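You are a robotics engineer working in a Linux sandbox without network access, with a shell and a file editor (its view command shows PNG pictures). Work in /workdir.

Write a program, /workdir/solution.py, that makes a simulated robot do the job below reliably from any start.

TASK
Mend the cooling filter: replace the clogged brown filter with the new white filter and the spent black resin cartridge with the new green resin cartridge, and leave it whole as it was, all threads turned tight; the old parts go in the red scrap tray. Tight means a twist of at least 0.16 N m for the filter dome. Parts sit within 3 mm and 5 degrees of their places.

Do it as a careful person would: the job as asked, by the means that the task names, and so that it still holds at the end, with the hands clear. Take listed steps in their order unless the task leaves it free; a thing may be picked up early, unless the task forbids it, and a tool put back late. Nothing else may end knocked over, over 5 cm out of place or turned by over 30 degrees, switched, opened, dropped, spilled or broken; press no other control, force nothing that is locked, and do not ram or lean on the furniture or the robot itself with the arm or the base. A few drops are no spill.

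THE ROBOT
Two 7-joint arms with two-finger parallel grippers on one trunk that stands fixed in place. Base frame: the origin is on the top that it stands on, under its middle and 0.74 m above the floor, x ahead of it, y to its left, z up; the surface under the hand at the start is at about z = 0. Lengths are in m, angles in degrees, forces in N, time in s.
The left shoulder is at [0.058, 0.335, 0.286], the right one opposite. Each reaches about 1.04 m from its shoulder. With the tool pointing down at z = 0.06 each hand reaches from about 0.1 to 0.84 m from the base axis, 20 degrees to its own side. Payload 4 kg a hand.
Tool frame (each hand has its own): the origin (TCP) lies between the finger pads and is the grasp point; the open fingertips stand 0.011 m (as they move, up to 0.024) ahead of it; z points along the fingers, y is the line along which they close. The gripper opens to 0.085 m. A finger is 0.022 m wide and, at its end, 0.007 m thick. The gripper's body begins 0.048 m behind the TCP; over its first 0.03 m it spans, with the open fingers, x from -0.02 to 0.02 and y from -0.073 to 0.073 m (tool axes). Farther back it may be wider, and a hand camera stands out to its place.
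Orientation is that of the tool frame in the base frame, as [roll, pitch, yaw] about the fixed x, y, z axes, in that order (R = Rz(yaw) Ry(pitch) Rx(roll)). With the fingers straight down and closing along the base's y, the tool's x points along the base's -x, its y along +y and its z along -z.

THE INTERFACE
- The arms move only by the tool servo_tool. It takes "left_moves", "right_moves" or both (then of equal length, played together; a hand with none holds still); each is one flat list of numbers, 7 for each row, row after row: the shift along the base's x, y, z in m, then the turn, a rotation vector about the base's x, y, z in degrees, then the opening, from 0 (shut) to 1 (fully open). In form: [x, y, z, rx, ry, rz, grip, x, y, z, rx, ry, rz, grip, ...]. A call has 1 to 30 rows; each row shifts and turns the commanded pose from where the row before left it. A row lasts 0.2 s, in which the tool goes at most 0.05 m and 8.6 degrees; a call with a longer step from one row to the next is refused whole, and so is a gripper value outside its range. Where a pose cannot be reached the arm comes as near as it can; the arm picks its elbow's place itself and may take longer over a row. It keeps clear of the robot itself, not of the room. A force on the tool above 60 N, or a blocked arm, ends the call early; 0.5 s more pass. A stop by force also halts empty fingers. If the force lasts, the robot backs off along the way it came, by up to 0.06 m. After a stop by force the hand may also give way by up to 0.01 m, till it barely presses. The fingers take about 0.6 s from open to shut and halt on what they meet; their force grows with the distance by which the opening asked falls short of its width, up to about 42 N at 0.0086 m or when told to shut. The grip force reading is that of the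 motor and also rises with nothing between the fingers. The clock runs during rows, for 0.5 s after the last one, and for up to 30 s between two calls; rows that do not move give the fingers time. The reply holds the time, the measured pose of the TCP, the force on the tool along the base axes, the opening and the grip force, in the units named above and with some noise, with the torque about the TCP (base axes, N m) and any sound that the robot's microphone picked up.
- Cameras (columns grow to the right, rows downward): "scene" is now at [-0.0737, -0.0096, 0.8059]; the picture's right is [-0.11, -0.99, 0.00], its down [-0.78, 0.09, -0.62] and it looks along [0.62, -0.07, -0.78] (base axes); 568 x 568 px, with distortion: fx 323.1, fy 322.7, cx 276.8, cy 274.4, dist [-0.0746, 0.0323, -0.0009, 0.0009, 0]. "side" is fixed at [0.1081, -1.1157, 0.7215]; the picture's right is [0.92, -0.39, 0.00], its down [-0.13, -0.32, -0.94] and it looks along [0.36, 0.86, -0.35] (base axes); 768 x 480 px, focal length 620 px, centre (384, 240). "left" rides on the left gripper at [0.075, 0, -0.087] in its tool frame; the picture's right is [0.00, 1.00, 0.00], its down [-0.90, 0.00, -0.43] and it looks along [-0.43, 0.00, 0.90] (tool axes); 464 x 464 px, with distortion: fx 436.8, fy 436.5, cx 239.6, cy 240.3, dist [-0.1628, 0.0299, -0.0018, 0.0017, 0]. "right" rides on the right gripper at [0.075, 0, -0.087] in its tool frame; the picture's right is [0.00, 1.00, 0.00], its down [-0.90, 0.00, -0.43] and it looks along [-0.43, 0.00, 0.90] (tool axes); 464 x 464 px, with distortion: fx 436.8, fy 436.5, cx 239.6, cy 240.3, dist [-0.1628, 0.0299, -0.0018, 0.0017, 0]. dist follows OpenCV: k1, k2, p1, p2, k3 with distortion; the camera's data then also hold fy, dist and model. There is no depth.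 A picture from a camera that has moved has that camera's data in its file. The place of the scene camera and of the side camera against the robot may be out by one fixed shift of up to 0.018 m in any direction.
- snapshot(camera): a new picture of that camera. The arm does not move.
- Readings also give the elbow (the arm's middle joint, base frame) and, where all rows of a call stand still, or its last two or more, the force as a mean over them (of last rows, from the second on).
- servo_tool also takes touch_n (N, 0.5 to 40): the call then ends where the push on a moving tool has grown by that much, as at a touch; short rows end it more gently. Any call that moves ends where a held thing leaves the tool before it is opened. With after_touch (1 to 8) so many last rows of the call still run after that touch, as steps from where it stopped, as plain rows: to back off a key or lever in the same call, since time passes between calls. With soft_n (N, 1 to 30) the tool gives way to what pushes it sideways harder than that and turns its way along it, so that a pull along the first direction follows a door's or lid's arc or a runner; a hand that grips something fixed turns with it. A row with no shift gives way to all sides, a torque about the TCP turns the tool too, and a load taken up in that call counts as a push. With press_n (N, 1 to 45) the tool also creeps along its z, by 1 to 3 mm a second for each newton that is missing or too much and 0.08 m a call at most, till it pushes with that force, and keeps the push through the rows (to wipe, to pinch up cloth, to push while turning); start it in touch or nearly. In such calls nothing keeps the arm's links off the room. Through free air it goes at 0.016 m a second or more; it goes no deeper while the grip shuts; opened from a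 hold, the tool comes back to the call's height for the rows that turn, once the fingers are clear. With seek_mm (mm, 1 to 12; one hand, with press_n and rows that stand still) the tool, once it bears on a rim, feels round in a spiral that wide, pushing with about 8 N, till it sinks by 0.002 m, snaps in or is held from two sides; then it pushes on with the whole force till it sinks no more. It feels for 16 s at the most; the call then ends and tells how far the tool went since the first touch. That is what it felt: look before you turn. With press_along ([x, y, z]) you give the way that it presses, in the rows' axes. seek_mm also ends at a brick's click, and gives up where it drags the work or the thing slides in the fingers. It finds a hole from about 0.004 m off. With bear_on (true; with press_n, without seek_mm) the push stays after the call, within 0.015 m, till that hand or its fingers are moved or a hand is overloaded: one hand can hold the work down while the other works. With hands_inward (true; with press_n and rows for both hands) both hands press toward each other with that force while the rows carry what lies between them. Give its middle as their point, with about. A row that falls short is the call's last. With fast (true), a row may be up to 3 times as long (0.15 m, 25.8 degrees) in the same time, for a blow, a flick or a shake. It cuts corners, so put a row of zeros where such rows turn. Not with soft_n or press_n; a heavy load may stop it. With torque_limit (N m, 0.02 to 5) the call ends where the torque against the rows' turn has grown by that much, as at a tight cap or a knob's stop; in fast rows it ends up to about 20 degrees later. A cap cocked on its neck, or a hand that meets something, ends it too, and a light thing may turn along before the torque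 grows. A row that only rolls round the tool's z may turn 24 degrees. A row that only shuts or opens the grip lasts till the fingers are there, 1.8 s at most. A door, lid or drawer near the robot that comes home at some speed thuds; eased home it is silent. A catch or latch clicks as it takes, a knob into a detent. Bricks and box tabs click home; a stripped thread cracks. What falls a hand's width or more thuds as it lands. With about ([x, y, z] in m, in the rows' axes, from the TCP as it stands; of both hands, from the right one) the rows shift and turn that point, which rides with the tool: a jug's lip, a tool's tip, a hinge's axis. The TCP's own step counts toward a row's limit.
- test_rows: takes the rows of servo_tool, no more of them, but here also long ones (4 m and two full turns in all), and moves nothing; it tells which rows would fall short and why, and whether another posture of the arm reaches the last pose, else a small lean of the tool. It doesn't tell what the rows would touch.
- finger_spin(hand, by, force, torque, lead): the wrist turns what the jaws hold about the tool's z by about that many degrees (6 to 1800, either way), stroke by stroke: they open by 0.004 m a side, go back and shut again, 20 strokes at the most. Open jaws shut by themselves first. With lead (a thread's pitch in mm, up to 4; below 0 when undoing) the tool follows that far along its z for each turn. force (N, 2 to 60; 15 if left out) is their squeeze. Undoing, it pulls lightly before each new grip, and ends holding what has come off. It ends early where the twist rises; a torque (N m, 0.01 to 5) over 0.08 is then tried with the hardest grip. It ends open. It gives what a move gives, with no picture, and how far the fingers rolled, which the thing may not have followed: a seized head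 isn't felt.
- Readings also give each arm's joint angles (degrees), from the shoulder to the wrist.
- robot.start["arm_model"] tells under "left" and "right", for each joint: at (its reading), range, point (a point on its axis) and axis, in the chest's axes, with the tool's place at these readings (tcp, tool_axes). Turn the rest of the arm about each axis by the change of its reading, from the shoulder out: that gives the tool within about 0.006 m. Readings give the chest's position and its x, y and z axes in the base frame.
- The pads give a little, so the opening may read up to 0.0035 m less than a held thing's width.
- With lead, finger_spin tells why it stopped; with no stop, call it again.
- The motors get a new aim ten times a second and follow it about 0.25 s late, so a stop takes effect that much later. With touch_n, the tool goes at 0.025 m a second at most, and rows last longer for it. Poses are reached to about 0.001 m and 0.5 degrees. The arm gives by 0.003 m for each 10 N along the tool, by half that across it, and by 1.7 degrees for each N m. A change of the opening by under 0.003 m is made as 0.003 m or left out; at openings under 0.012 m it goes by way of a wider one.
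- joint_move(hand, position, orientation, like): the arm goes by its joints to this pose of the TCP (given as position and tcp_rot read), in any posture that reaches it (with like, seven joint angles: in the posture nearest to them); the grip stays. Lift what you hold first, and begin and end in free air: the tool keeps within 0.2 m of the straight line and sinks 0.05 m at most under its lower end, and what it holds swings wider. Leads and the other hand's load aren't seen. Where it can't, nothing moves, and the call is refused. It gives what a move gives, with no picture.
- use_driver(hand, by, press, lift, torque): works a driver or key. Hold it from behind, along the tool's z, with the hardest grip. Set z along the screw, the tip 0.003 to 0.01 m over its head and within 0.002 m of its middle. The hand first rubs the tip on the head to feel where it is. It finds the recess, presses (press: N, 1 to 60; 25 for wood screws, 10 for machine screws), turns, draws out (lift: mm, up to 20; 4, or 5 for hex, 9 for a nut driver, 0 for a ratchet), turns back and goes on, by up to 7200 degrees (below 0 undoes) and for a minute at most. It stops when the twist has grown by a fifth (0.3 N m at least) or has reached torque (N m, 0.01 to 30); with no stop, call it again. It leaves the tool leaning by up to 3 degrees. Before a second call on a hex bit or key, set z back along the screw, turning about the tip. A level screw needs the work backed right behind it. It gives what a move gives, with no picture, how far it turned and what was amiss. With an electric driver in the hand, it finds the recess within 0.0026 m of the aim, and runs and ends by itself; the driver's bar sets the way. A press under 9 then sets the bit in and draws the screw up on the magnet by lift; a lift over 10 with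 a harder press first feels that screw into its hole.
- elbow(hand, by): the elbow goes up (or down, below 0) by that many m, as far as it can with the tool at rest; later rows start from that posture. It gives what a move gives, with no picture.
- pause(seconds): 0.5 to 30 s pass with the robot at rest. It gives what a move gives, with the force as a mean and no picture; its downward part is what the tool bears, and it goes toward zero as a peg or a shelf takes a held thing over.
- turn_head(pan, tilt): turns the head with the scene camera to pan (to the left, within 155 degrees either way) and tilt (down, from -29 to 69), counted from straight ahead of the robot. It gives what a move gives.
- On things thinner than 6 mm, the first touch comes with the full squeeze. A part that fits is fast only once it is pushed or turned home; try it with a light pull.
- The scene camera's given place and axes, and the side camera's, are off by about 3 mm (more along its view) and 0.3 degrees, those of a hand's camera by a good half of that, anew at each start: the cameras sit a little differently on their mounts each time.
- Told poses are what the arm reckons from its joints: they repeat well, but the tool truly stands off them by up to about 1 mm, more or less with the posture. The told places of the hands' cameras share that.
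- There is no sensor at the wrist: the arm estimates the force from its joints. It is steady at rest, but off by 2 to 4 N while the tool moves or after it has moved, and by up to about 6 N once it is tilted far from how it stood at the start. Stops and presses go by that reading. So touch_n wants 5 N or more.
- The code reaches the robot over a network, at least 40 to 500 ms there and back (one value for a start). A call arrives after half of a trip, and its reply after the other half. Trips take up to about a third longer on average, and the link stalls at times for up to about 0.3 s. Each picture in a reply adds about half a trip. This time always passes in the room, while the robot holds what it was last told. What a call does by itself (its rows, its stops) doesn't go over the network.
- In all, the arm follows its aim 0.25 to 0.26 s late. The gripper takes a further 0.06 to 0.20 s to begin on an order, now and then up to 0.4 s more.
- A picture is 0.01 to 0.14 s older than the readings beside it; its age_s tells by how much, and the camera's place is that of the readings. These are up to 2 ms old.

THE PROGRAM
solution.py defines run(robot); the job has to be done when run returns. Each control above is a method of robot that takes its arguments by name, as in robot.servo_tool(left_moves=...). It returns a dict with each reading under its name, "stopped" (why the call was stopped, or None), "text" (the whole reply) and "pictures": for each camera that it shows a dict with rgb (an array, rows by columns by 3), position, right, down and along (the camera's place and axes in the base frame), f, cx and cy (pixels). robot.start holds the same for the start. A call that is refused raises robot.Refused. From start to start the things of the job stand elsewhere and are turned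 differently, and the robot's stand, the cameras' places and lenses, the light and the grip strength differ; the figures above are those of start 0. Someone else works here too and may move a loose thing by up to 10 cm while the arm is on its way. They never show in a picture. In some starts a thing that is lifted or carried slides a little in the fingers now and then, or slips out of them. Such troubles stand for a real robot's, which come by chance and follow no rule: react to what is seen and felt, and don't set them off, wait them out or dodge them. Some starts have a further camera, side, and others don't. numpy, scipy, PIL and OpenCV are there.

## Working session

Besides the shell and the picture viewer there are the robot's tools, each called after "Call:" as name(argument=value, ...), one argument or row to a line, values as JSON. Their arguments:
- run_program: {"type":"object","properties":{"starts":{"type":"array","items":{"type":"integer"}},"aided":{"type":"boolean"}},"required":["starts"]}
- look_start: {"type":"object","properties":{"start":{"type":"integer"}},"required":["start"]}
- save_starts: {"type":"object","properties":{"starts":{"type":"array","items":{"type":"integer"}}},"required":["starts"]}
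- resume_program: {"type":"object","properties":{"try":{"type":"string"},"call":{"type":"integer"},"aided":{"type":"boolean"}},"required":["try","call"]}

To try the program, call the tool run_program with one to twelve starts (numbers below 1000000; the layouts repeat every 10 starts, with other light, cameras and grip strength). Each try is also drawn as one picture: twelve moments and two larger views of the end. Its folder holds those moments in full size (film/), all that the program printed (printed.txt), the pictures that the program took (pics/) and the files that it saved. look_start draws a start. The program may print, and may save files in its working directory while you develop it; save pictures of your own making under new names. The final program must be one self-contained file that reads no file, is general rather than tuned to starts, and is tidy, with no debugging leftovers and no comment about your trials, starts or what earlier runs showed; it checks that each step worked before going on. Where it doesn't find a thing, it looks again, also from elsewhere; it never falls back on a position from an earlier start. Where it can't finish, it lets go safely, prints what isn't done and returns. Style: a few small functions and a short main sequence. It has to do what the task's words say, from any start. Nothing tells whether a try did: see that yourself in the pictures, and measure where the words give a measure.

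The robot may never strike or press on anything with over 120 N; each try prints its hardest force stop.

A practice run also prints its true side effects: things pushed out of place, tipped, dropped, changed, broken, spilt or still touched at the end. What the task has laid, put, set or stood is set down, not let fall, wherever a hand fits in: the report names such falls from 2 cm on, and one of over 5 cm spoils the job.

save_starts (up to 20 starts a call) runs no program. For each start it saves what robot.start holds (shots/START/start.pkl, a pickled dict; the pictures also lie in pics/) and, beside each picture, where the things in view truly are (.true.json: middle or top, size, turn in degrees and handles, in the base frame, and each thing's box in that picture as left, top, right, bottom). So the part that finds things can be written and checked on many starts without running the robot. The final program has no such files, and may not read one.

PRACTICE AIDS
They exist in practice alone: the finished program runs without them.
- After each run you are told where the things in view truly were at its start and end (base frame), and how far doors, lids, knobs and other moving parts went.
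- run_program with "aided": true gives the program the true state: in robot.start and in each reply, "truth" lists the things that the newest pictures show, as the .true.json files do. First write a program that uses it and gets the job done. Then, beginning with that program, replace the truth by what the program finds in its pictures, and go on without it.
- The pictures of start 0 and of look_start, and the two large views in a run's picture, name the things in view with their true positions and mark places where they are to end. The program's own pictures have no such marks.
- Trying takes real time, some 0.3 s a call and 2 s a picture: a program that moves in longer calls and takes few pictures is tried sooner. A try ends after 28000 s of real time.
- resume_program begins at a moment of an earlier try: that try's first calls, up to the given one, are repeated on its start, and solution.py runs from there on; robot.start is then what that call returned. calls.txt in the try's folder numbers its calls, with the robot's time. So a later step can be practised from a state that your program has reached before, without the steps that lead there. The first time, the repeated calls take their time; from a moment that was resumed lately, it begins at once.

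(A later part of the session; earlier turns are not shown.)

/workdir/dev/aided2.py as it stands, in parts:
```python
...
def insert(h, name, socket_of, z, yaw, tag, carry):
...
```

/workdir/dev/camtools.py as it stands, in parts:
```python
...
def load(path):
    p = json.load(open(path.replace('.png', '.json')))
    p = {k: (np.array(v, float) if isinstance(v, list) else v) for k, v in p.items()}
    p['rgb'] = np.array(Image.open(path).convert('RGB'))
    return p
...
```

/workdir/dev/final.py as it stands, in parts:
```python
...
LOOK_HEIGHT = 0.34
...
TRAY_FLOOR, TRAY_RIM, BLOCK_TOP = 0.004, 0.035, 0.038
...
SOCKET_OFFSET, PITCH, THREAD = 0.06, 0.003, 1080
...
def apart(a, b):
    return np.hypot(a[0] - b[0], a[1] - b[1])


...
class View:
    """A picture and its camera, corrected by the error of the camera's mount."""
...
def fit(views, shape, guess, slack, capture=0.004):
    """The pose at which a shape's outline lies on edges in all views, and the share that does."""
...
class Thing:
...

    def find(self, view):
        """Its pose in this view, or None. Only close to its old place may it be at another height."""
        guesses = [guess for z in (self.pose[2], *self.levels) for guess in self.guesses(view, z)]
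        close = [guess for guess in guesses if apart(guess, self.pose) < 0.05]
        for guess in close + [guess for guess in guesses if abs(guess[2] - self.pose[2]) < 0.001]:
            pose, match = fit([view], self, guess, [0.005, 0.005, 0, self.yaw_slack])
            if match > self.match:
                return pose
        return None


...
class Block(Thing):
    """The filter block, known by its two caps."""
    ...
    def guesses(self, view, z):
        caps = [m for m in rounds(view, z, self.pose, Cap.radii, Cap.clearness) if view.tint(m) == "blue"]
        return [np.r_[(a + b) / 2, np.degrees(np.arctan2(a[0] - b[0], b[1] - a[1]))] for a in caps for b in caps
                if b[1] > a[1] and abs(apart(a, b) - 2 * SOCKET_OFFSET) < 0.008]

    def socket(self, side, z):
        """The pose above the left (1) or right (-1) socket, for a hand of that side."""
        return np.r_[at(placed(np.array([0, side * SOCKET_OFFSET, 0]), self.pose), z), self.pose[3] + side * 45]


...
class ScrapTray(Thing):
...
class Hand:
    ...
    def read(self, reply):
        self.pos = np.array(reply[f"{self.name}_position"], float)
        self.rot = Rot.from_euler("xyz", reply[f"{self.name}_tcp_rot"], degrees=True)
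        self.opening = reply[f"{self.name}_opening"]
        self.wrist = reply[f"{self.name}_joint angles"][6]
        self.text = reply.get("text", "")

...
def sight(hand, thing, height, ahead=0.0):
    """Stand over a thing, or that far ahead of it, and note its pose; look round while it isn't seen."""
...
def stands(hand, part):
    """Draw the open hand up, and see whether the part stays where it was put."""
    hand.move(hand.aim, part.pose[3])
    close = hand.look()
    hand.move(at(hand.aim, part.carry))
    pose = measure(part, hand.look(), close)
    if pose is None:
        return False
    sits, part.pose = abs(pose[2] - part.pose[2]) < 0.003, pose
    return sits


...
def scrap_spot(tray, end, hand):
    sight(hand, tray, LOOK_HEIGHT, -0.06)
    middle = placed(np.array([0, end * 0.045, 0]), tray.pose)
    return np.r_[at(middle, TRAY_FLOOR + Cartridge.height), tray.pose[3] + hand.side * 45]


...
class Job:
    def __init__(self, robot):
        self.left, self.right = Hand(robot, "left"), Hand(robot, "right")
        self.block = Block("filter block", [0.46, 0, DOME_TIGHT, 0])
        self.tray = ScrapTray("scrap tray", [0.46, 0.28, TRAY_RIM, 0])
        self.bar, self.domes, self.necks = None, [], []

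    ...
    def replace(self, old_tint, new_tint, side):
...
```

```bash
cd /workdir; for s in 3 8; do echo == $s; grep -n -B12 -A12 'measure(locking bar) None' runs/018_start$s/trace.txt | cut -c1-200; done
```

```text
== 3
192- 750.1     roll -27 True gained 27.0 [0.4565 0.1267 0.1564] ([0.0, -2.2, 1.6], 0.35, [26, 28, -2, 100, 1, 52, 19])
193- 757.9     roll -27 True gained 27.0 [0.4565 0.1267 0.1562] ([-0.8, -0.4, -1.1], 0.46, [21, 28, -9, 100, 5, 52, 42])
194- 759.5     roll -27 False gained 2.3 [0.4568 0.1272 0.1563] ([-0.1, -0.3, -1.0], -0.01, [20, 28, -10, 100, 6, 52, 44])
195- 760.7     roll -27 False gained 0.1 [0.4568 0.1272 0.1563] ([-1.0, -0.9, -0.7], 0.15, [20, 28, -10, 100, 6, 52, 44])
196- 760.7   < screw_down(L dome) True [0.4568 0.1272 0.1563] 103.6 0.0396 ([-1.0, -0.9, -0.7], 0.15, [20, 28, -10, 100, 6, 52, 44])
197- 765.9   = measure(dome) [ 0.457   0.1272  0.1515 52.5777] q 0.82 pic 80
198- 765.9   = stands(L dome) True [0.4564 0.127  0.2805] 52.6 0.062 ([-2.0, -1.8, -2.0], -0.06, [9, 22, -26, 86, 10, 74, 91])
199- 765.9 < bring(L dome) None [0.4564 0.127  0.2805] 52.6 0.062 ([-2.0, -1.8, -2.0], -0.06, [9, 22, -26, 86, 10, 74, 91])
200- 768.6 > bring(R locking bar)
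201- 768.6   > take(R locking bar)
202- 771.3     = find(locking bar) [ 0.338  -0.3998  0.0344  0.1307] q 0.86 pic 81
203- 785.5     = feel(R 0.035411653626236425) False [ 0.3381 -0.3995  0.0354] 0.1 0.0436 ([-1.7, -0.8, -0.2], 0.25, [-51, 43, -52, 135, 67, 35, 126])
204: 785.5     = measure(locking bar) None q 0.0 pic 82
205- 785.5     = grasp(R locking bar) False [ 0.3381 -0.3995  0.0354] 0.1 0.0436 ([-1.7, -0.8, -0.2], 0.25, [-51, 43, -52, 135, 67, 35, 126])
206- 789.4     = find(locking bar) [ 0.3117 -0.338   0.0344  1.2411] q 0.9 pic 83
207- 792.4     = find(locking bar) [ 0.3122 -0.3381  0.0344  1.1208] q 0.88 pic 84
208- 805.7     = feel(R 0.035411653626236425) False [ 0.3111 -0.3378  0.0348] 1.1 0.0436 ([-1.9, -1.3, -0.1], 0.13, [-35, 38, -45, 141, 70, 27, 110])
209- 805.7     = measure(locking bar) [ 0.312  -0.3384  0.0347  1.1732] q 0.66 pic 85
210- 808.0     = grasp(R locking bar) True [ 0.3119 -0.3389  0.0348] 1.2 0.024 ([-1.5, -0.6, -0.4], 0.09, [-35, 38, -45, 141, 70, 27, 110])
211- 811.2     = loosen(locking bar R) None [ 0.312  -0.3383  0.0433] 1.2 0.024 ([-0.1, -1.2, 0.2], -0.19, [-37, 37, -47, 141, 66, 29, 114])
212- 813.9   < take(R locking bar) None [ 0.3115 -0.3381  0.2392] 1.2 0.024 ([-1.1, -2.5, -1.4], -0.11, [-84, 22, -101, 121, 24, 65, 153])
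213- 817.1   = find(filter block) [0.4637 0.0681 0.151  7.4811] q 0.97 pic 86
214- 817.1   = post_spot(filter block R) [0.4637 0.0681 0.167  7.4811] [0.5097 0.0735 0.2391] 7.6 0.024 ([-1.1, -1.7, -1.7], -0.03, [23, 52, -52, 52, 39, 89, 125])
215- 821.7   = feel(R 0.20800000000000002) False [0.4642 0.0682 0.206 ] 7.5 0.024 ([-1.1, -1.0, 0.9], 0.05, [21, 50, -54, 67, 39, 81, 118])
216- 821.7   = in_hand(R) [0.4642 0.0682 0.2064 7.4459] [0.4642 0.0682 0.206 ] 7.5 0.024 ([-1.1, -1.0, 0.9], 0.05, [21, 50, -54, 67, 39, 81, 118]) q 0.58 pic 87
== 8
194- 778.8     roll -27 True gained 27.0 [ 0.4363 -0.038   0.156 ] ([-2.5, -2.8, 1.5], 0.06, [33, 39, -19, 82, 14, 61, -8])
195- 783.9     roll -27 False gained 13.1 [ 0.4361 -0.0381  0.1558] ([-0.8, -0.6, 0.5], 0.16, [31, 39, -23, 82, 16, 61, 3])
196- 789.6     roll -27 False gained 11.7 [ 0.436  -0.0382  0.1557] ([0.9, -0.8, 0.9], 0.12, [30, 40, -26, 82, 18, 62, 13])
197- 790.8     roll -27 False gained 0.0 [ 0.436  -0.0382  0.1557] ([0.8, -0.8, 0.8], 0.11, [30, 40, -26, 82, 18, 62, 13])
198- 790.8   < screw_down(L dome) True [ 0.436  -0.0382  0.1557] 108.2 0.0396 ([0.8, -0.8, 0.8], 0.11, [30, 40, -26, 82, 18, 62, 13])
199- 796.3   = measure(dome) [ 0.4362 -0.0368  0.1518 54.0542] q 0.79 pic 82
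200- 796.3   = stands(L dome) True [ 0.4358 -0.0384  0.2808] 54.1 0.0624 ([0.2, -1.6, 0.1], 0.12, [23, 37, -41, 68, 23, 83, 65])
201- 796.3 < bring(L dome) None [ 0.4358 -0.0384  0.2808] 54.1 0.0624 ([0.2, -1.6, 0.1], 0.12, [23, 37, -41, 68, 23, 83, 65])
202- 799.7 > bring(R locking bar)
203- 799.7   > take(R locking bar)
204- 802.3     = find(locking bar) [ 0.3392 -0.3974  0.032  -0.3512] q 0.83 pic 83
205- 817.2     = feel(R 0.03298796836809298) False [ 0.3387 -0.397   0.0343] -0.4 0.0432 ([2.0, -1.0, 1.9], -0.05, [-48, 42, -49, 135, 66, 33, 125])
206: 817.2     = measure(locking bar) None q 0.01 pic 84
207- 817.2     = grasp(R locking bar) False [ 0.3387 -0.397   0.0343] -0.4 0.0432 ([2.0, -1.0, 1.9], -0.05, [-48, 42, -49, 135, 66, 33, 125])
208- 821.4     = find(locking bar) [ 0.385  -0.3445  0.032  -2.9247] q 0.86 pic 85
209- 824.8     = find(locking bar) [ 0.3843 -0.3471  0.032  -2.7139] q 0.78 pic 86
210- 838.6     = feel(R 0.03298796836809298) False [ 0.384  -0.3469  0.0355] -2.7 0.0432 ([1.7, 0.4, 1.2], 0.04, [-38, 44, -49, 128, 61, 37, 120])
211- 838.6     = measure(locking bar) [ 0.384  -0.3464  0.0325 -2.9369] q 0.72 pic 87
212- 844.0     = grasp(R locking bar) True [ 0.3838 -0.3462  0.0357] -2.9 0.0241 ([1.2, 0.9, 0.7], -0.04, [-37, 44, -49, 128, 61, 37, 120])
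213- 847.4     = loosen(locking bar R) None [ 0.3836 -0.3466  0.0438] -2.9 0.0241 ([2.2, 0.0, -1.3], -0.05, [-38, 43, -51, 128, 59, 38, 121])
214- 848.8        ! right ['stopped in row 5 (right hand): the held thing left the tool; the commanded pose is now the measured one']
215- 852.6     = find(locking bar) [ 0.3896 -0.3448  0.0325 -1.8539] q 0.8 pic 88
216- 866.3     = feel(R 0.033506134486093034) False [ 0.3884 -0.3446  0.0345] -1.9 0.0436 ([2.4, 0.4, 1.7], -0.06, [-37, 44, -49, 127, 61, 37, 120])
217- 866.3     = measure(locking bar) [ 0.3895 -0.3447  0.032  -1.8353] q 0.68 pic 89
218- 869.0     = grasp(R locking bar) True [ 0.3899 -0.3447  0.0343] -1.8 0.0241 ([2.5, 0.2, 2.9], 0.01, [-37, 44, -49, 127, 61, 37, 120])
```

```bash
cd /workdir; for s in 6 8 10; do echo == $s; grep -n -A5 'find(scrap tray) None' runs/018_start$s/trace.txt | cut -c1-160; done; grep -n 'find(filter block)' runs/018_start9/trace.txt | head -5; ls runs/018_start6/pics | head -5; cat dev/camtools.py | head -30
```

```text
== 6
73: 373.8   = find(scrap tray) None q 0.75 pic 38
74- 376.0   = find(scrap tray) [ 0.538  0.228  0.035 12.   ] q 0.75 pic 39
75- 378.0   = find(scrap tray) [ 0.54   0.228  0.035 12.   ] q 0.75 pic 40
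76- 378.0   = scrap_spot(scrap tray 1 L) [ 0.5306  0.272   0.089  57.    ] [0.4786 0.214  0.3404] 12.0 0.0371 ([-0.4, -0.6, 0.8], -0.11, [-20, 25, -55, 79, 20, 
77- 390.3   = feel(L 0.124) False [0.531  0.2719 0.1254] 57.0 0.0371 ([-0.3, -0.4, 1.2], 0.11, [-15, 39, -35, 96, 26, 54, 94])
78- 390.3   = in_hand(L) [ 0.5309  0.2718  0.1296 57.    ] [0.531  0.2719 0.1254] 57.0 0.0371 ([-0.3, -0.4, 1.2], 0.11, [-15, 39, -35, 96, 26, 54, 94]) q 0.12 p
== 8
73: 364.2   = find(scrap tray) None q 0.75 pic 38
74- 366.2   = find(scrap tray) [0.532 0.214 0.035 2.   ] q 0.75 pic 39
75- 368.2   = find(scrap tray) [0.532 0.214 0.035 2.   ] q 0.75 pic 40
76- 368.2   = scrap_spot(scrap tray 1 L) [ 0.5304  0.259   0.089  47.    ] [0.4722 0.2109 0.3394] 2.0 0.0372 ([0.4, -1.2, 0.5], 0.08, [-23, 27, -63, 80, 24, 87,
77- 380.1   = feel(L 0.124) False [0.5302 0.2596 0.1249] 47.0 0.0368 ([-0.8, -1.0, 0.9], 0.14, [-17, 41, -41, 95, 31, 56, 98])
78- 380.1   = in_hand(L) [ 0.5301  0.2598  0.1301 47.    ] [0.5302 0.2596 0.1249] 47.0 0.0368 ([-0.8, -1.0, 0.9], 0.14, [-17, 41, -41, 95, 31, 56, 98]) q 0.11 p
== 10
73: 383.8   = find(scrap tray) None q 0.7 pic 38
74- 386.1   = find(scrap tray) [0.512 0.222 0.035 2.   ] q 0.7 pic 39
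75- 388.3   = find(scrap tray) [0.512 0.22  0.035 0.   ] q 0.7 pic 40
76- 388.3   = scrap_spot(scrap tray 1 L) [ 0.512  0.265  0.089 45.   ] [0.4527 0.2207 0.3398] 2.0 0.0371 ([-1.2, -0.9, -0.7], 0.13, [-29, 28, -71, 83, 26, 88, 1
77- 399.8   = feel(L 0.124) False [0.5115 0.265  0.1248] 45.0 0.0371 ([-0.9, -0.3, -0.2], 0.08, [-21, 41, -47, 98, 35, 56, 97])
78- 399.8   = in_hand(L) [ 0.5112  0.265   0.1301 45.    ] [0.5115 0.265  0.1248] 45.0 0.0371 ([-0.9, -0.3, -0.2], 0.08, [-21, 41, -47, 98, 35, 56, 97]) q 0.15 
2:   5.6   = find(filter block) [  0.4638  -0.0643   0.151  -59.6775] q 0.55 pic 1
3:   9.1   = find(filter block) [  0.4852  -0.0809   0.151  -34.0353] q 1.0 pic 2
4:  11.6   = find(filter block) [  0.4835  -0.0819   0.151  -33.9998] q 1.0 pic 3
7:  38.1   = find(filter block) [  0.4852  -0.0842   0.151  -33.9319] q 0.9 pic 9
210: 944.9   = find(filter block) [  0.485   -0.0847   0.151  -33.8165] q 0.96 pic 84
000_left.json
000_left.png
000_right.json
000_right.png
000_scene.json
import json, numpy as np, cv2
from PIL import Image
def load(path):
    p = json.load(open(path.replace('.png', '.json')))
    p = {k: (np.array(v, float) if isinstance(v, list) else v) for k, v in p.items()}
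    p['rgb'] = np.array(Image.open(path).convert('RGB'))
    return p
def K(p): return np.array([[p['f'], 0, p['cx']], [0, p.get('fy', p['f']), p['cy']], [0, 0, 1]])
def proj(p, X):
    X = np.atleast_2d(X) - p['position']
    c = np.c_[X @ p['right'], X @ p['down'], X @ p['along']]
    return cv2.projectPoints(c, np.zeros(3), np.zeros(3), K(p), np.array(p.get('dist', np.zeros(5)), float))[0][:, 0]
def topview(p, c, z, half, res=0.0002):
    g = np.arange(-half, half + 1e-9, res)
    Y, X = np.meshgrid(g + c[1], g + c[0])
    uv = proj(p, np.c_[X.ravel(), Y.ravel(), np.full(X.size, z)]).reshape(*X.shape, 2).astype(np.float32)
    return cv2.remap(p['rgb'], uv[..., 0], uv[..., 1], cv2.INTER_CUBIC)
def circ(c, r, z, n=72):
    a = np.linspace(0, 2 * np.pi, n)
    return np.c_[c[0] + r * np.cos(a), c[1] + r * np.sin(a), np.full(n, z)]
def draw(p, curves, s=3, crop=None):
    im = cv2.resize(p['rgb'], None, fx=s, fy=s, interpolation=cv2.INTER_CUBIC)
    for X, col in curves:
        for q in (proj(p, X) + 0.5) * s - 0.5:
            cv2.circle(im, (int(round(q[0])), int(round(q[1]))), 1, col, -1)
    if crop: im = im[crop[1] * s:crop[3] * s, crop[0] * s:crop[2] * s]
    return im
```

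```bash
cd /workdir; ls runs/018_start6/pics | tail -5; python3 - <<'E'
import glob
from PIL import Image
def pic(run,n):
    fs=sorted(f for f in glob.glob(f'runs/{run}/pics/*.png') if not f.split('/')[-1].startswith('000_'))
    return Image.open(fs[n-1]).convert('RGB')
ims=[pic('018_start6',38),pic('018_start8',38),pic('018_start9',1)]
W=Image.new('RGB',(464*3,464))
for i,im in enumerate(ims): W.paste(im,(464*i,0))
W.save('/tmp/v1.png')
E
```

```text
534_right.png
542_right.json
542_right.png
544_right.json
544_right.png
```

View /tmp/v1.png

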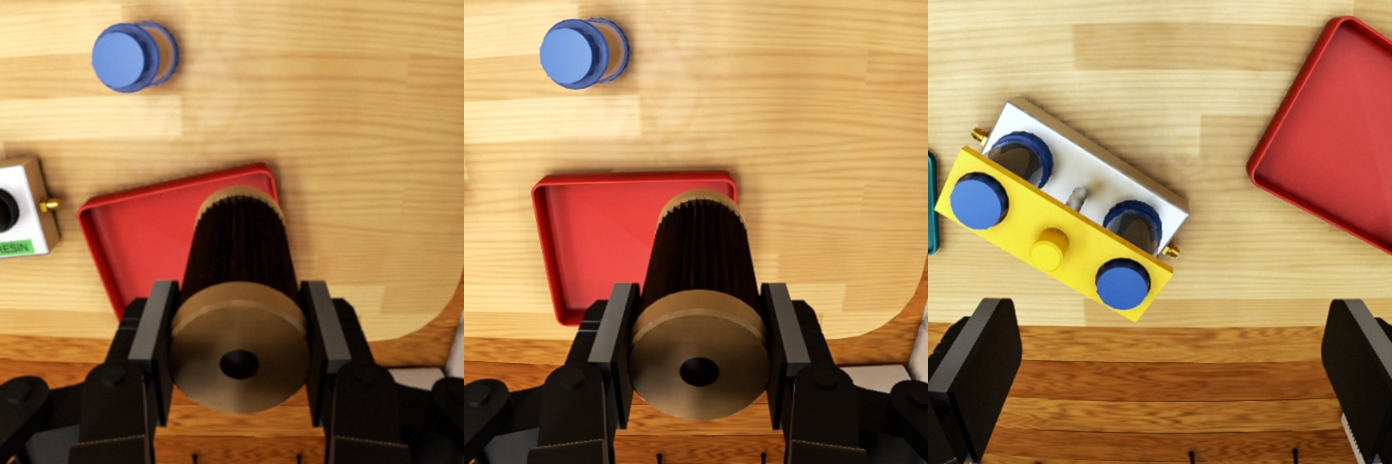

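```bash
cd /workdir/dev && cp final.py final_v1.py && python3 - <<'E'
s=open('final.py').read()
old=s[s.index("        return [np.r_[(a + b) / 2, np.degrees(np.arctan2(a[0] - b[0], b[1] - a[1]))] for a in caps"):s.index("    def socket(self, side, z):")]
new='''        pairs = [np.r_[(a + b) / 2, np.degrees(np.arctan2(a[0] - b[0], b[1] - a[1]))] for a in caps for b in caps
                 if b[1] > a[1] and abs(apart(a, b) - 2 * SOCKET_OFFSET) < 0.008]
        return sorted(pairs, key=lambda pair: self.fitted(view, pair)[1])[-1:]

'''
s=s.replace(old,new)
s=s.replace('''    def find(self, view):
        """Its pose in this view, or None.''','''    def fitted(self, view, guess):
        return fit([view], self, guess, [0.005, 0.005, 0, self.yaw_slack])

    def find(self, view):
        """Its pose in this view, or None.''')
s=s.replace("pose, match = fit([view], self, guess, [0.005, 0.005, 0, self.yaw_slack])\n            if match > self.match","pose, match = self.fitted(view, guess)\n            if match > self.match")
s=s.replace("sight(hand, tray, LOOK_HEIGHT, -0.06)","sight(hand, tray, LOOK_HEIGHT)")
s=s.replace('ScrapTray("scrap tray", [0.46, 0.28, TRAY_RIM, 0])','ScrapTray("scrap tray", [0.49, 0.28, TRAY_RIM, 0])')
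s=s.replace("abs(pose[2] - part.pose[2]) < 0.003, pose","abs(pose[2] - part.pose[2]) < 0.0035, pose")
open('final.py','w').write(s)
E
diff final_v1.py final.py; cd /workdir; grep -l "left the tool" runs/*/trace.txt runs/*/printed.txt runs/*/calls.txt 2>/dev/null; grep -h -B2 -A2 "left the tool" runs/*/trace.txt runs/*/printed.txt | cut -c1-170 | head -60
```

```text
224a225,227
>     def fitted(self, view, guess):
>         return fit([view], self, guess, [0.005, 0.005, 0, self.yaw_slack])
> 
230c233
<             pose, match = fit([view], self, guess, [0.005, 0.005, 0, self.yaw_slack])
---
>             pose, match = self.fitted(view, guess)
254,255c257,259
<         return [np.r_[(a + b) / 2, np.degrees(np.arctan2(a[0] - b[0], b[1] - a[1]))] for a in caps for b in caps
<                 if b[1] > a[1] and abs(apart(a, b) - 2 * SOCKET_OFFSET) < 0.008]
---
>         pairs = [np.r_[(a + b) / 2, np.degrees(np.arctan2(a[0] - b[0], b[1] - a[1]))] for a in caps for b in caps
>                  if b[1] > a[1] and abs(apart(a, b) - 2 * SOCKET_OFFSET) < 0.008]
>         return sorted(pairs, key=lambda pair: self.fitted(view, pair)[1])[-1:]
596c600
<     sits, part.pose = abs(pose[2] - part.pose[2]) < 0.003, pose
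---
>     sits, part.pose = abs(pose[2] - part.pose[2]) < 0.0035, pose
632c636
<     sight(hand, tray, LOOK_HEIGHT, -0.06)
---
>     sight(hand, tray, LOOK_HEIGHT)
733c737
<         self.tray = ScrapTray("scrap tray", [0.46, 0.28, TRAY_RIM, 0])
---
>         self.tray = ScrapTray("scrap tray", [0.49, 0.28, TRAY_RIM, 0])
runs/017_start8/trace.txt
runs/017_start9/trace.txt
runs/018_start8/trace.txt
runs/014_start1/printed.txt
runs/017_start8/printed.txt
runs/017_start9/printed.txt
   stands ([0.536, 0.169, 0.047], 0)
   held green new_gripped t=394.8 offset [-0.0007  0.0005  0.0378] tilt 0 dyaw 135 open 0.0372 centre [0.532, -0.303, 0.047]
   ! right 396.3 ['stopped in row 2 (right hand): the held thing left the tool; the commanded pose is now the measured one']
   held green new_lifted t=398.5 offset [-0.0003 -0.0006  0.2019] tilt 0 dyaw 136 open 0.0 centre [0.531, -0.303, 0.047]
FAILED lost green
--
   dome: [0.519, -0.036, 0.095] -133.0
   held bar barback_gripped t=723.8 offset [0.0001 0.0002 0.0177] tilt 0 dyaw 90 open 0.024 centre [0.335, -0.381, 0.017]
   ! right 725.9 ['stopped in row 2 (right hand): the held thing left the tool; the commanded pose is now the measured one']
   held bar barback_lifted t=727.7 offset [ 0.0003 -0.0009  0.2228] tilt 0 dyaw 91 open 0.0 centre [0.335, -0.382, 0.017]
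FAILED lost bar
--
 844.0     = grasp(R locking bar) True [ 0.3838 -0.3462  0.0357] -2.9 0.0241 ([1.2, 0.9, 0.7], -0.04, [-37, 44, -49, 128, 61, 37, 120])
 847.4     = loosen(locking bar R) None [ 0.3836 -0.3466  0.0438] -2.9 0.0241 ([2.2, 0.0, -1.3], -0.05, [-38, 43, -51, 128, 59, 38, 121])
 848.8        ! right ['stopped in row 5 (right hand): the held thing left the tool; the commanded pose is now the measured one']
 852.6     = find(locking bar) [ 0.3896 -0.3448  0.0325 -1.8539] q 0.8 pic 88
 866.3     = feel(R 0.033506134486093034) False [ 0.3884 -0.3446  0.0345] -1.9 0.0436 ([2.4, 0.4, 1.7], -0.06, [-37, 44, -49, 127, 61, 37, 120])
--
 281.6 r turned [0.4749 0.0009 0.1806] [179.9, -0.1, -85.3] o 0.0 F [ 0.2 -1.2  1. ] Tz -0.14 q [ 72  50  68  81 -46  80 -89]
      t dome ([0.475, 0.0, 0.1], 57.0, 0) block ([0.508, 0.05, 0.074], 65.0)
   ! right 290.8 ['stopped in row 3 (right hand): the held thing left the tool; the commanded pose is now the measured one']
 290.8 r turned [0.4762 0.0003 0.1803] [179.8, -0.2, 77.3] o 0.0 F [-1.7 -1.2  1. ] Tz 0.08 q [ 27  38 -21  79  14  65  28]
      t dome ([0.475, 0.0, 0.1], -4.0, 0) block ([0.508, 0.05, 0.074], 65.0)
 299.6 r turned [0.4765 0.0002 0.1796] [-179.6, 0.0, -80.0] o 0.0 F [ 0.3 -2.9  3.1] Tz -0.01 q [ 72  49  66  82 -45  78 -84]
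      t dome ([0.475, 0.0, 0.099], -60.0, 0) block ([0.508, 0.05, 0.074], 65.0)
   ! right 308.7 ['stopped in row 4 (right hand): the held thing left the tool; the commanded pose is now the measured one']
 308.7 r slow [0.4768 0.0006 0.1797] [179.8, 0.0, 137.7] o 0.0 F [ 1.  -0.4 -0.9] Tz 0.04 q [  7  53 -67  78  49  79  64]
      t dome ([0.475, 0.0, 0.099], -66.0, 0) block ([0.508, 0.05, 0.074], 65.0)
--
FAILED lost green ["   ! right 396.3 ['stopped in row 2 (right hand): the held thing left the tool; the commanded pose is now the measured one']", '   held green new_lift
--
FAILED lost bar ["   ! right 725.9 ['stopped in row 2 (right hand): the held thing left the tool; the commanded pose is now the measured one']", '   held bar barback_lift
```

```bash
cd /workdir; python3 - <<'E'
import sys,glob,numpy as np
sys.path.insert(0,'dev')
import final as F, camtools as C
for s in (2,3,6,8,9,10):
    fs=sorted(f for f in glob.glob(f'runs/018_start{s}/pics/*.png') if not f.split('/')[-1].startswith('000_'))
    v=F.View(C.load(fs[0]),np.zeros(6))
    b=F.Block("b",[0.46,0,F.DOME_TIGHT,0])
    print(s,b.find(v))
E
```

```text
2 [  0.47322805  -0.06010715   0.151      -33.52688014]
3 [0.46308822 0.06637475 0.151      7.32984157]
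6 [ 0.48075007 -0.0271988   0.151       5.8357268 ]
8 [ 0.44446667 -0.09330694  0.151       9.28511953]
9 [  0.48190406  -0.08417827   0.151      -33.89371646]
10 [ 0.47644018 -0.04941888  0.151      22.69473269]
```

```bash
cd /workdir/dev && cat final.py hook.py > ../solution.py && python3 -c "import ast;ast.parse(open('../solution.py').read())"
```

```text
(no output)
```

Call:
run_program(
  starts=[20,31,42,53,64,75,86,97,108,119,228,339],
)

```text
start 20: the program ran to its end; ended at 649 s after 415 calls; force stops 0; side effects: none; picture: runs/019_start20/film.png
truly, at the start (base frame, m): cooling filter block middle [0.486, -0.047, 0.074], turned 112.0 degrees; new white filter middle [0.466, -0.336, 0.047], turned 68.0 degrees; new green resin cartridge middle [0.493, -0.269, 0.047], turned 68.0 degrees; filter dome middle [0.501, -0.105, 0.095], turned 112.0 degrees; filter dome middle [0.455, 0.006, 0.095], turned 112.0 degrees; yellow locking bar middle [0.478, -0.05, 0.148], turned 112.0 degrees; clogged brown filter middle [0.501, -0.105, 0.081], turned 112.0 degrees; spent black resin cartridge middle [0.455, 0.006, 0.081], turned 112.0 degrees; red scrap tray top [0.516, 0.221, 0.004], turned 91.0 degrees; spares tray middle [0.48, -0.302, 0.007], turned 68.0 degrees; red scrap tray middle [0.516, 0.221, 0.018], turned 91.0 degrees; cooling filter leaflet middle [0.17, -0.056, 0.133], turned 87.0 degrees
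truly, at the end (base frame, m): cooling filter block middle [0.486, -0.047, 0.074], turned 112.0 degrees; new white filter middle [0.501, -0.105, 0.081], turned 91.0 degrees; new green resin cartridge middle [0.454, 0.006, 0.081], turned 91.0 degrees; filter dome middle [0.501, -0.105, 0.095], turned -167.0 degrees; filter dome middle [0.341, 0.241, 0.027], turned 4.0 degrees; yellow locking bar middle [0.334, -0.448, 0.017], turned 90.0 degrees; clogged brown filter middle [0.513, 0.265, 0.047], turned 92.0 degrees; spent black resin cartridge middle [0.516, 0.175, 0.047], turned 91.0 degrees; red scrap tray top [0.516, 0.22, 0.004], turned 91.0 degrees; spares tray middle [0.48, -0.302, 0.007], turned 68.0 degrees; red scrap tray middle [0.516, 0.22, 0.018], turned 91.0 degrees
Stopped: the dome is not to be seen. Not done: screw the domes on tight; put the locking bar back.

start 31: the program ran to its end; ended at 878 s after 498 calls; force stops 0; side effects: none; picture: runs/019_start31/film.png
truly, at the start (base frame, m): cooling filter block middle [0.508, 0.051, 0.074], turned 65.0 degrees; new white filter middle [0.491, -0.268, 0.047], turned 110.0 degrees; new green resin cartridge middle [0.467, -0.2, 0.047], turned 110.0 degrees; filter dome middle [0.475, 0.0, 0.095], turned 65.0 degrees; filter dome middle [0.527, 0.108, 0.095], turned 65.0 degrees; yellow locking bar middle [0.501, 0.054, 0.148], turned 65.0 degrees; clogged brown filter middle [0.475, 0.0, 0.081], turned 65.0 degrees; spent black resin cartridge middle [0.527, 0.108, 0.081], turned 65.0 degrees; red scrap tray top [0.488, 0.308, 0.004], turned 80.0 degrees; red scrap tray middle [0.488, 0.308, 0.018], turned 80.0 degrees; spares tray middle [0.479, -0.234, 0.007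], turned 110.0 degrees; cooling filter leaflet middle [0.178, -0.02, 0.133], turned 90.0 degrees
truly, at the end (base frame, m): cooling filter block middle [0.509, 0.05, 0.074], turned 64.0 degrees; new white filter middle [0.476, 0.0, 0.081], turned 84.0 degrees; new green resin cartridge middle [0.527, 0.109, 0.081], turned 84.0 degrees; filter dome middle [0.475, 0.0, 0.095], turned 99.0 degrees; filter dome middle [0.527, 0.108, 0.095], turned -109.0 degrees; yellow locking bar middle [0.501, 0.054, 0.148], turned 65.0 degrees; clogged brown filter middle [0.496, 0.352, 0.047], turned 80.0 degrees; spent black resin cartridge middle [0.481, 0.263, 0.047], turned 80.0 degrees; red scrap tray top [0.488, 0.308, 0.004], turned 80.0 degrees; red scrap tray middle [0.488, 0.308, 0.018], turned 80.0 degrees; spares tray middle [0.479, -0.234, 0.007], turned 110.0 degrees
The cooling filter is mended.

start 42: the program ran to its end; ended at 925 s after 510 calls; force stops 0; side effects: none; picture: runs/019_start42/film.png
truly, at the start (base frame, m): cooling filter block middle [0.481, -0.067, 0.074], turned 56.0 degrees; new white filter middle [0.438, -0.368, 0.047], turned 96.0 degrees; new green resin cartridge middle [0.43, -0.296, 0.047], turned 96.0 degrees; filter dome middle [0.441, -0.112, 0.095], turned 56.0 degrees; filter dome middle [0.507, -0.012, 0.095], turned 56.0 degrees; yellow locking bar middle [0.474, -0.062, 0.148], turned 56.0 degrees; clogged brown filter middle [0.441, -0.112, 0.081], turned 56.0 degrees; spent black resin cartridge middle [0.507, -0.012, 0.081], turned 56.0 degrees; red scrap tray top [0.503, 0.22, 0.004], turned 112.0 degrees; red scrap tray middle [0.503, 0.22, 0.018], turned 112.0 degrees; spares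 tray middle [0.434, -0.332, 0.007], turned 96.0 degrees; cooling filter leaflet middle [0.176, -0.028, 0.133], turned 93.0 degrees
truly, at the end (base frame, m): cooling filter block middle [0.481, -0.067, 0.074], turned 57.0 degrees; new white filter middle [0.441, -0.113, 0.081], turned 65.0 degrees; new green resin cartridge middle [0.508, -0.012, 0.081], turned 63.0 degrees; filter dome middle [0.442, -0.113, 0.095], turned 87.0 degrees; filter dome middle [0.507, -0.013, 0.095], turned -127.0 degrees; yellow locking bar middle [0.474, -0.063, 0.148], turned 57.0 degrees; clogged brown filter middle [0.486, 0.26, 0.047], turned 112.0 degrees; spent black resin cartridge middle [0.521, 0.178, 0.047], turned 112.0 degrees; red scrap tray top [0.503, 0.22, 0.004], turned 112.0 degrees; spares tray middle [0.434, -0.332, 0.007], turned 96.0 degrees; red scrap tray middle [0.503, 0.22, 0.018], turned 112.0 degrees
The cooling filter is mended.

start 53: the program ran to its end; ended at 902 s after 508 calls; force stops 0; side effects: none; picture: runs/019_start53/film.png
truly, at the start (base frame, m): cooling filter block middle [0.472, 0.068, 0.074], turned 97.0 degrees; new white filter middle [0.527, -0.225, 0.047], turned 103.0 degrees; new green resin cartridge middle [0.511, -0.155, 0.047], turned 103.0 degrees; filter dome middle [0.472, 0.007, 0.095], turned 97.0 degrees; filter dome middle [0.457, 0.126, 0.095], turned 97.0 degrees; yellow locking bar middle [0.465, 0.067, 0.148], turned 97.0 degrees; clogged brown filter middle [0.472, 0.007, 0.081], turned 97.0 degrees; spent black resin cartridge middle [0.457, 0.126, 0.081], turned 97.0 degrees; red scrap tray top [0.446, 0.311, 0.004], turned 87.0 degrees; cooling filter leaflet middle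 [0.171, 0.054, 0.133], turned 89.0 degrees; red scrap tray middle [0.446, 0.311, 0.018], turned 87.0 degrees; spares tray middle [0.519, -0.19, 0.007], turned 103.0 degrees
truly, at the end (base frame, m): cooling filter block middle [0.471, 0.067, 0.074], turned 98.0 degrees; new white filter middle [0.472, 0.006, 0.081], turned 111.0 degrees; new green resin cartridge middle [0.454, 0.126, 0.081], turned 110.0 degrees; filter dome middle [0.472, 0.007, 0.095], turned 166.0 degrees; filter dome middle [0.455, 0.125, 0.095], turned -47.0 degrees; yellow locking bar middle [0.463, 0.066, 0.148], turned 98.0 degrees; clogged brown filter middle [0.448, 0.357, 0.047], turned 87.0 degrees; spent black resin cartridge middle [0.442, 0.266, 0.047], turned 87.0 degrees; red scrap tray top [0.446, 0.311, 0.004], turned 87.0 degrees; red scrap tray middle [0.446, 0.311, 0.018], turned 87.0 degrees; spares tray middle [0.519, -0.19, 0.007], turned 103.0 degrees
The cooling filter is mended.

start 64: the program ran to its end; ended at 811 s after 485 calls; force stops 0; side effects: none; picture: runs/019_start64/film.png
truly, at the start (base frame, m): cooling filter block middle [0.455, 0.029, 0.074], turned 92.0 degrees; new white filter middle [0.502, -0.248, 0.047], turned 85.0 degrees; new green resin cartridge middle [0.508, -0.176, 0.047], turned 85.0 degrees; filter dome middle [0.45, -0.031, 0.095], turned 92.0 degrees; filter dome middle [0.445, 0.089, 0.095], turned 92.0 degrees; yellow locking bar middle [0.447, 0.029, 0.148], turned 92.0 degrees; clogged brown filter middle [0.45, -0.031, 0.081], turned 92.0 degrees; spent black resin cartridge middle [0.445, 0.089, 0.081], turned 92.0 degrees; red scrap tray top [0.436, 0.318, 0.004], turned 98.0 degrees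; cooling filter leaflet middle [0.176, -0.043, 0.133], turned 91.0 degrees; red scrap tray middle [0.436, 0.318, 0.018], turned 98.0 degrees; spares tray middle [0.505, -0.212, 0.007], turned 85.0 degrees
truly, at the end (base frame, m): cooling filter block middle [0.456, 0.029, 0.074], turned 93.0 degrees; new white filter middle [0.452, -0.031, 0.081], turned 88.0 degrees; new green resin cartridge middle [0.444, 0.089, 0.081], turned 88.0 degrees; filter dome middle [0.451, -0.031, 0.095], turned 156.0 degrees; filter dome middle [0.445, 0.089, 0.095], turned -49.0 degrees; yellow locking bar middle [0.448, 0.029, 0.148], turned 93.0 degrees; clogged brown filter middle [0.428, 0.364, 0.047], turned 98.0 degrees; spent black resin cartridge middle [0.442, 0.276, 0.047], turned 97.0 degrees; red scrap tray top [0.436, 0.318, 0.004], turned 98.0 degrees; red scrap tray middle [0.436, 0.318, 0.018], turned 98.0 degrees; spares tray middle [0.505, -0.212, 0.007], turned 85.0 degrees
The cooling filter is mended.

start 75: the program ran to its end; ended at 788 s after 491 calls; force stops 0; side effects: none; picture: runs/019_start75/film.png
truly, at the start (base frame, m): cooling filter block middle [0.485, 0.007, 0.074], turned 71.0 degrees; new white filter middle [0.481, -0.279, 0.047], turned 78.0 degrees; new green resin cartridge middle [0.496, -0.209, 0.047], turned 78.0 degrees; filter dome middle [0.458, -0.047, 0.095], turned 71.0 degrees; filter dome middle [0.497, 0.067, 0.095], turned 71.0 degrees; yellow locking bar middle [0.478, 0.01, 0.148], turned 71.0 degrees; clogged brown filter middle [0.458, -0.047, 0.081], turned 71.0 degrees; spent black resin cartridge middle [0.497, 0.067, 0.081], turned 71.0 degrees; red scrap tray top [0.503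, 0.33, 0.004], turned 63.0 degrees; spares tray middle [0.488, -0.244, 0.007], turned 78.0 degrees; red scrap tray middle [0.503, 0.33, 0.018], turned 63.0 degrees; cooling filter leaflet middle [0.171, 0.017, 0.133], turned 86.0 degrees
truly, at the end (base frame, m): cooling filter block middle [0.485, 0.008, 0.074], turned 71.0 degrees; new white filter middle [0.458, -0.046, 0.081], turned 59.0 degrees; new green resin cartridge middle [0.498, 0.067, 0.081], turned 59.0 degrees; filter dome middle [0.458, -0.046, 0.095], turned 114.0 degrees; filter dome middle [0.497, 0.067, 0.095], turned -97.0 degrees; yellow locking bar middle [0.477, 0.01, 0.148], turned 71.0 degrees; clogged brown filter middle [0.522, 0.371, 0.047], turned 63.0 degrees; spent black resin cartridge middle [0.482, 0.289, 0.047], turned 62.0 degrees; red scrap tray top [0.503, 0.33, 0.004], turned 63.0 degrees; red scrap tray middle [0.503, 0.33, 0.018], turned 63.0 degrees; spares tray middle [0.488, -0.244, 0.007], turned 78.0 degrees
The cooling filter is mended.

start 86: the program ran to its end; ended at 799 s after 496 calls; force stops 0; side effects: none; picture: runs/019_start86/film.png
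truly, at the start (base frame, m): cooling filter block middle [0.491, -0.026, 0.074], turned 96.0 degrees; new white filter middle [0.53, -0.328, 0.047], turned 109.0 degrees; new green resin cartridge middle [0.507, -0.26, 0.047], turned 109.0 degrees; filter dome middle [0.49, -0.087, 0.095], turned 96.0 degrees; filter dome middle [0.477, 0.033, 0.095], turned 96.0 degrees; yellow locking bar middle [0.484, -0.027, 0.148], turned 96.0 degrees; clogged brown filter middle [0.49, -0.087, 0.081], turned 96.0 degrees; spent black resin cartridge middle [0.477, 0.033, 0.081], turned 96.0 degrees; red scrap tray top [0.542, 0.227, 0.004], turned 102.0 degrees; cooling filter leaflet middle [0.177, -0.003, 0.133], turned 88.0 degrees; spares tray middle [0.518, -0.294, 0.007], turned 109.0 degrees; red scrap tray middle [0.542, 0.227, 0.018], turned 102.0 degrees
truly, at the end (base frame, m): cooling filter block middle [0.49, -0.028, 0.074], turned 95.0 degrees; new white filter middle [0.486, -0.088, 0.081], turned 114.0 degrees; new green resin cartridge middle [0.476, 0.032, 0.081], turned 114.0 degrees; filter dome middle [0.487, -0.088, 0.095], turned 161.0 degrees; filter dome middle [0.477, 0.032, 0.095], turned -48.0 degrees; yellow locking bar middle [0.482, -0.028, 0.148], turned 95.0 degrees; clogged brown filter middle [0.532, 0.272, 0.047], turned 101.0 degrees; spent black resin cartridge middle [0.552, 0.182, 0.047], turned 101.0 degrees; red scrap tray top [0.542, 0.227, 0.004], turned 102.0 degrees; spares tray middle [0.518, -0.294, 0.007], turned 109.0 degrees; red scrap tray middle [0.542, 0.227, 0.018], turned 102.0 degrees
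The cooling filter is mended.

start 97: the program ran to its end; ended at 1037 s after 490 calls; force stops 0; side effects: none; picture: runs/019_start97/film.png
truly, at the start (base frame, m): cooling filter block middle [0.474, 0.065, 0.074], turned 108.0 degrees; new white filter middle [0.496, -0.241, 0.047], turned 102.0 degrees; new green resin cartridge middle [0.481, -0.171, 0.047], turned 102.0 degrees; filter dome middle [0.485, 0.006, 0.095], turned 108.0 degrees; filter dome middle [0.448, 0.12, 0.095], turned 108.0 degrees; yellow locking bar middle [0.466, 0.063, 0.148], turned 108.0 degrees; clogged brown filter middle [0.485, 0.006, 0.081], turned 108.0 degrees; spent black resin cartridge middle [0.448, 0.12, 0.081], turned 108.0 degrees; red scrap tray top [0.498, 0.327, 0.004], turned 104.0 degrees; spares tray middle [0.488, -0.206, 0.007], turned 102.0 degrees; cooling filter leaflet middle [0.176, 0.022, 0.133], turned 95.0 degrees; red scrap tray middle [0.498, 0.327, 0.018], turned 104.0 degrees
truly, at the end (base frame, m): cooling filter block middle [0.474, 0.066, 0.074], turned 108.0 degrees; new white filter middle [0.484, 0.006, 0.081], turned 120.0 degrees; new green resin cartridge middle [0.448, 0.121, 0.081], turned 120.0 degrees; filter dome middle [0.485, 0.006, 0.095], turned -172.0 degrees; filter dome middle [0.448, 0.12, 0.095], turned -23.0 degrees; yellow locking bar middle [0.466, 0.063, 0.148], turned 108.0 degrees; clogged brown filter middle [0.487, 0.372, 0.047], turned 104.0 degrees; spent black resin cartridge middle [0.509, 0.284, 0.047], turned 104.0 degrees; red scrap tray top [0.498, 0.327, 0.004], turned 104.0 degrees; red scrap tray middle [0.498, 0.327, 0.018], turned 104.0 degrees; spares tray middle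 [0.488, -0.206, 0.007], turned 102.0 degrees
The cooling filter is mended.

start 108: the program ran to its end; ended at 944 s after 490 calls; force stops 0; side effects: none; picture: runs/019_start108/film.png
truly, at the start (base frame, m): cooling filter block middle [0.453, -0.095, 0.074], turned 99.0 degrees; new white filter middle [0.539, -0.374, 0.047], turned 95.0 degrees; new green resin cartridge middle [0.532, -0.303, 0.047], turned 95.0 degrees; filter dome middle [0.455, -0.155, 0.095], turned 99.0 degrees; filter dome middle [0.436, -0.037, 0.095], turned 99.0 degrees; yellow locking bar middle [0.445, -0.096, 0.148], turned 99.0 degrees; clogged brown filter middle [0.455, -0.155, 0.081], turned 99.0 degrees; spent black resin cartridge middle [0.436, -0.037, 0.081], turned 99.0 degrees; red scrap tray top [0.536, 0.214, 0.004], turned 91.0 degrees; red scrap tray middle [0.536, 0.214, 0.018], turned 91.0 degrees; spares tray middle [0.536, -0.338, 0.007], turned 95.0 degrees; cooling filter leaflet middle [0.174, -0.021, 0.133], turned 92.0 degrees
truly, at the end (base frame, m): cooling filter block middle [0.454, -0.095, 0.074], turned 99.0 degrees; new white filter middle [0.456, -0.156, 0.081], turned 107.0 degrees; new green resin cartridge middle [0.436, -0.038, 0.081], turned 105.0 degrees; filter dome middle [0.455, -0.156, 0.095], turned 174.0 degrees; filter dome middle [0.436, -0.037, 0.095], turned -46.0 degrees; yellow locking bar middle [0.446, -0.097, 0.148], turned 99.0 degrees; clogged brown filter middle [0.533, 0.258, 0.047], turned 92.0 degrees; spent black resin cartridge middle [0.537, 0.169, 0.047], turned 92.0 degrees; red scrap tray top [0.536, 0.214, 0.004], turned 91.0 degrees; spares tray middle [0.536, -0.338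, 0.007], turned 95.0 degrees; red scrap tray middle [0.536, 0.214, 0.018], turned 91.0 degrees
The cooling filter is mended.

start 119: the program ran to its end; ended at 958 s after 501 calls; force stops 0; side effects: none; picture: runs/019_start119/film.png
truly, at the start (base frame, m): cooling filter block middle [0.493, -0.09, 0.074], turned 56.0 degrees; new white filter middle [0.488, -0.365, 0.047], turned 80.0 degrees; new green resin cartridge middle [0.501, -0.294, 0.047], turned 80.0 degrees; filter dome middle [0.453, -0.135, 0.095], turned 56.0 degrees; filter dome middle [0.519, -0.035, 0.095], turned 56.0 degrees; yellow locking bar middle [0.486, -0.085, 0.148], turned 56.0 degrees; clogged brown filter middle [0.453, -0.135, 0.081], turned 56.0 degrees; spent black resin cartridge middle [0.519, -0.035, 0.081], turned 56.0 degrees; red scrap tray top [0.441, 0.199, 0.004], turned 64.0 degrees; red scrap tray middle [0.441, 0.199, 0.018], turned 64.0 degrees; spares tray middle [0.494, -0.329, 0.007], turned 80.0 degrees; cooling filter leaflet middle [0.178, -0.043, 0.133], turned 94.0 degrees
truly, at the end (base frame, m): cooling filter block middle [0.492, -0.089, 0.074], turned 57.0 degrees; new white filter middle [0.452, -0.134, 0.081], turned 46.0 degrees; new green resin cartridge middle [0.518, -0.034, 0.081], turned 46.0 degrees; filter dome middle [0.453, -0.135, 0.095], turned 83.0 degrees; filter dome middle [0.518, -0.034, 0.095], turned -127.0 degrees; yellow locking bar middle [0.486, -0.084, 0.148], turned 57.0 degrees; clogged brown filter middle [0.459, 0.24, 0.047], turned 65.0 degrees; spent black resin cartridge middle [0.421, 0.159, 0.047], turned 65.0 degrees; spares tray middle [0.494, -0.329, 0.007], turned 80.0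 degrees; red scrap tray middle [0.441, 0.199, 0.018], turned 64.0 degrees
The cooling filter is mended.

start 228: the program ran to its end; ended at 319 s after 190 calls; force stops 0; side effects: none; picture: runs/019_start228/film.png
truly, at the start (base frame, m): cooling filter block middle [0.453, -0.095, 0.074], turned 99.0 degrees; new white filter middle [0.539, -0.374, 0.047], turned 95.0 degrees; new green resin cartridge middle [0.532, -0.303, 0.047], turned 95.0 degrees; filter dome middle [0.455, -0.155, 0.095], turned 99.0 degrees; filter dome middle [0.436, -0.037, 0.095], turned 99.0 degrees; yellow locking bar middle [0.445, -0.096, 0.148], turned 99.0 degrees; clogged brown filter middle [0.455, -0.155, 0.081], turned 99.0 degrees; spent black resin cartridge middle [0.436, -0.037, 0.081], turned 99.0 degrees; red scrap tray top [0.536, 0.214, 0.004], turned 91.0 degrees; spares tray middle [0.536, -0.338, 0.007], turned 95.0 degrees; cooling filter leaflet middle [0.174, -0.021, 0.133], turned 92.0 degrees; red scrap tray middle [0.536, 0.214, 0.018], turned 91.0 degrees
truly, at the end (base frame, m): cooling filter block middle [0.453, -0.094, 0.074], turned 99.0 degrees; new white filter middle [0.539, -0.374, 0.047], turned 95.0 degrees; new green resin cartridge middle [0.532, -0.303, 0.047], turned 95.0 degrees; filter dome middle [0.333, -0.187, 0.057], turned -155.0 degrees; filter dome middle [0.322, 0.143, 0.027], turned 126.0 degrees; yellow locking bar middle [0.334, -0.401, 0.017], turned 90.0 degrees; clogged brown filter middle [0.455, -0.155, 0.081], turned 99.0 degrees; spent black resin cartridge middle [0.436, -0.037, 0.081], turned 99.0 degrees; red scrap tray top [0.537, 0.214, 0.004], turned 91.0 degrees; spares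 tray middle [0.536, -0.338, 0.007], turned 95.0 degrees; red scrap tray middle [0.537, 0.214, 0.018], turned 91.0 degrees
Stopped: the dome is not to be seen. Not done: unscrew the domes; replace the filter; replace the resin cartridge; screw the domes on tight; put the locking bar back.

start 339: the program ran to its end; ended at 839 s after 492 calls; force stops 0; side effects: none; picture: runs/019_start339/film.png
truly, at the start (base frame, m): cooling filter block middle [0.493, -0.09, 0.074], turned 56.0 degrees; new white filter middle [0.488, -0.365, 0.047], turned 80.0 degrees; new green resin cartridge middle [0.501, -0.294, 0.047], turned 80.0 degrees; filter dome middle [0.453, -0.135, 0.095], turned 56.0 degrees; filter dome middle [0.519, -0.035, 0.095], turned 56.0 degrees; yellow locking bar middle [0.486, -0.085, 0.148], turned 56.0 degrees; clogged brown filter middle [0.453, -0.135, 0.081], turned 56.0 degrees; spent black resin cartridge middle [0.519, -0.035, 0.081], turned 56.0 degrees; red scrap tray top [0.441, 0.199, 0.004], turned 64.0 degrees; red scrap tray middle [0.441, 0.199, 0.018], turned 64.0 degrees; spares tray middle [0.494, -0.329, 0.007], turned 80.0 degrees; cooling filter leaflet middle [0.178, -0.043, 0.133], turned 94.0 degrees
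truly, at the end (base frame, m): cooling filter block middle [0.492, -0.09, 0.074], turned 56.0 degrees; new white filter middle [0.452, -0.136, 0.081], turned 45.0 degrees; new green resin cartridge middle [0.52, -0.036, 0.081], turned 45.0 degrees; filter dome middle [0.452, -0.135, 0.095], turned 82.0 degrees; filter dome middle [0.52, -0.036, 0.095], turned -125.0 degrees; yellow locking bar middle [0.486, -0.086, 0.148], turned 56.0 degrees; clogged brown filter middle [0.462, 0.238, 0.047], turned 64.0 degrees; spent black resin cartridge middle [0.423, 0.158, 0.047], turned 64.0 degrees; red scrap tray top [0.441, 0.199, 0.004], turned 64.0 degrees; spares tray middle [0.494, -0.329, 0.007], turned 80.0 degrees; red scrap tray middle [0.441, 0.199, 0.018], turned 64.0 degrees
The cooling filter is mended.
```

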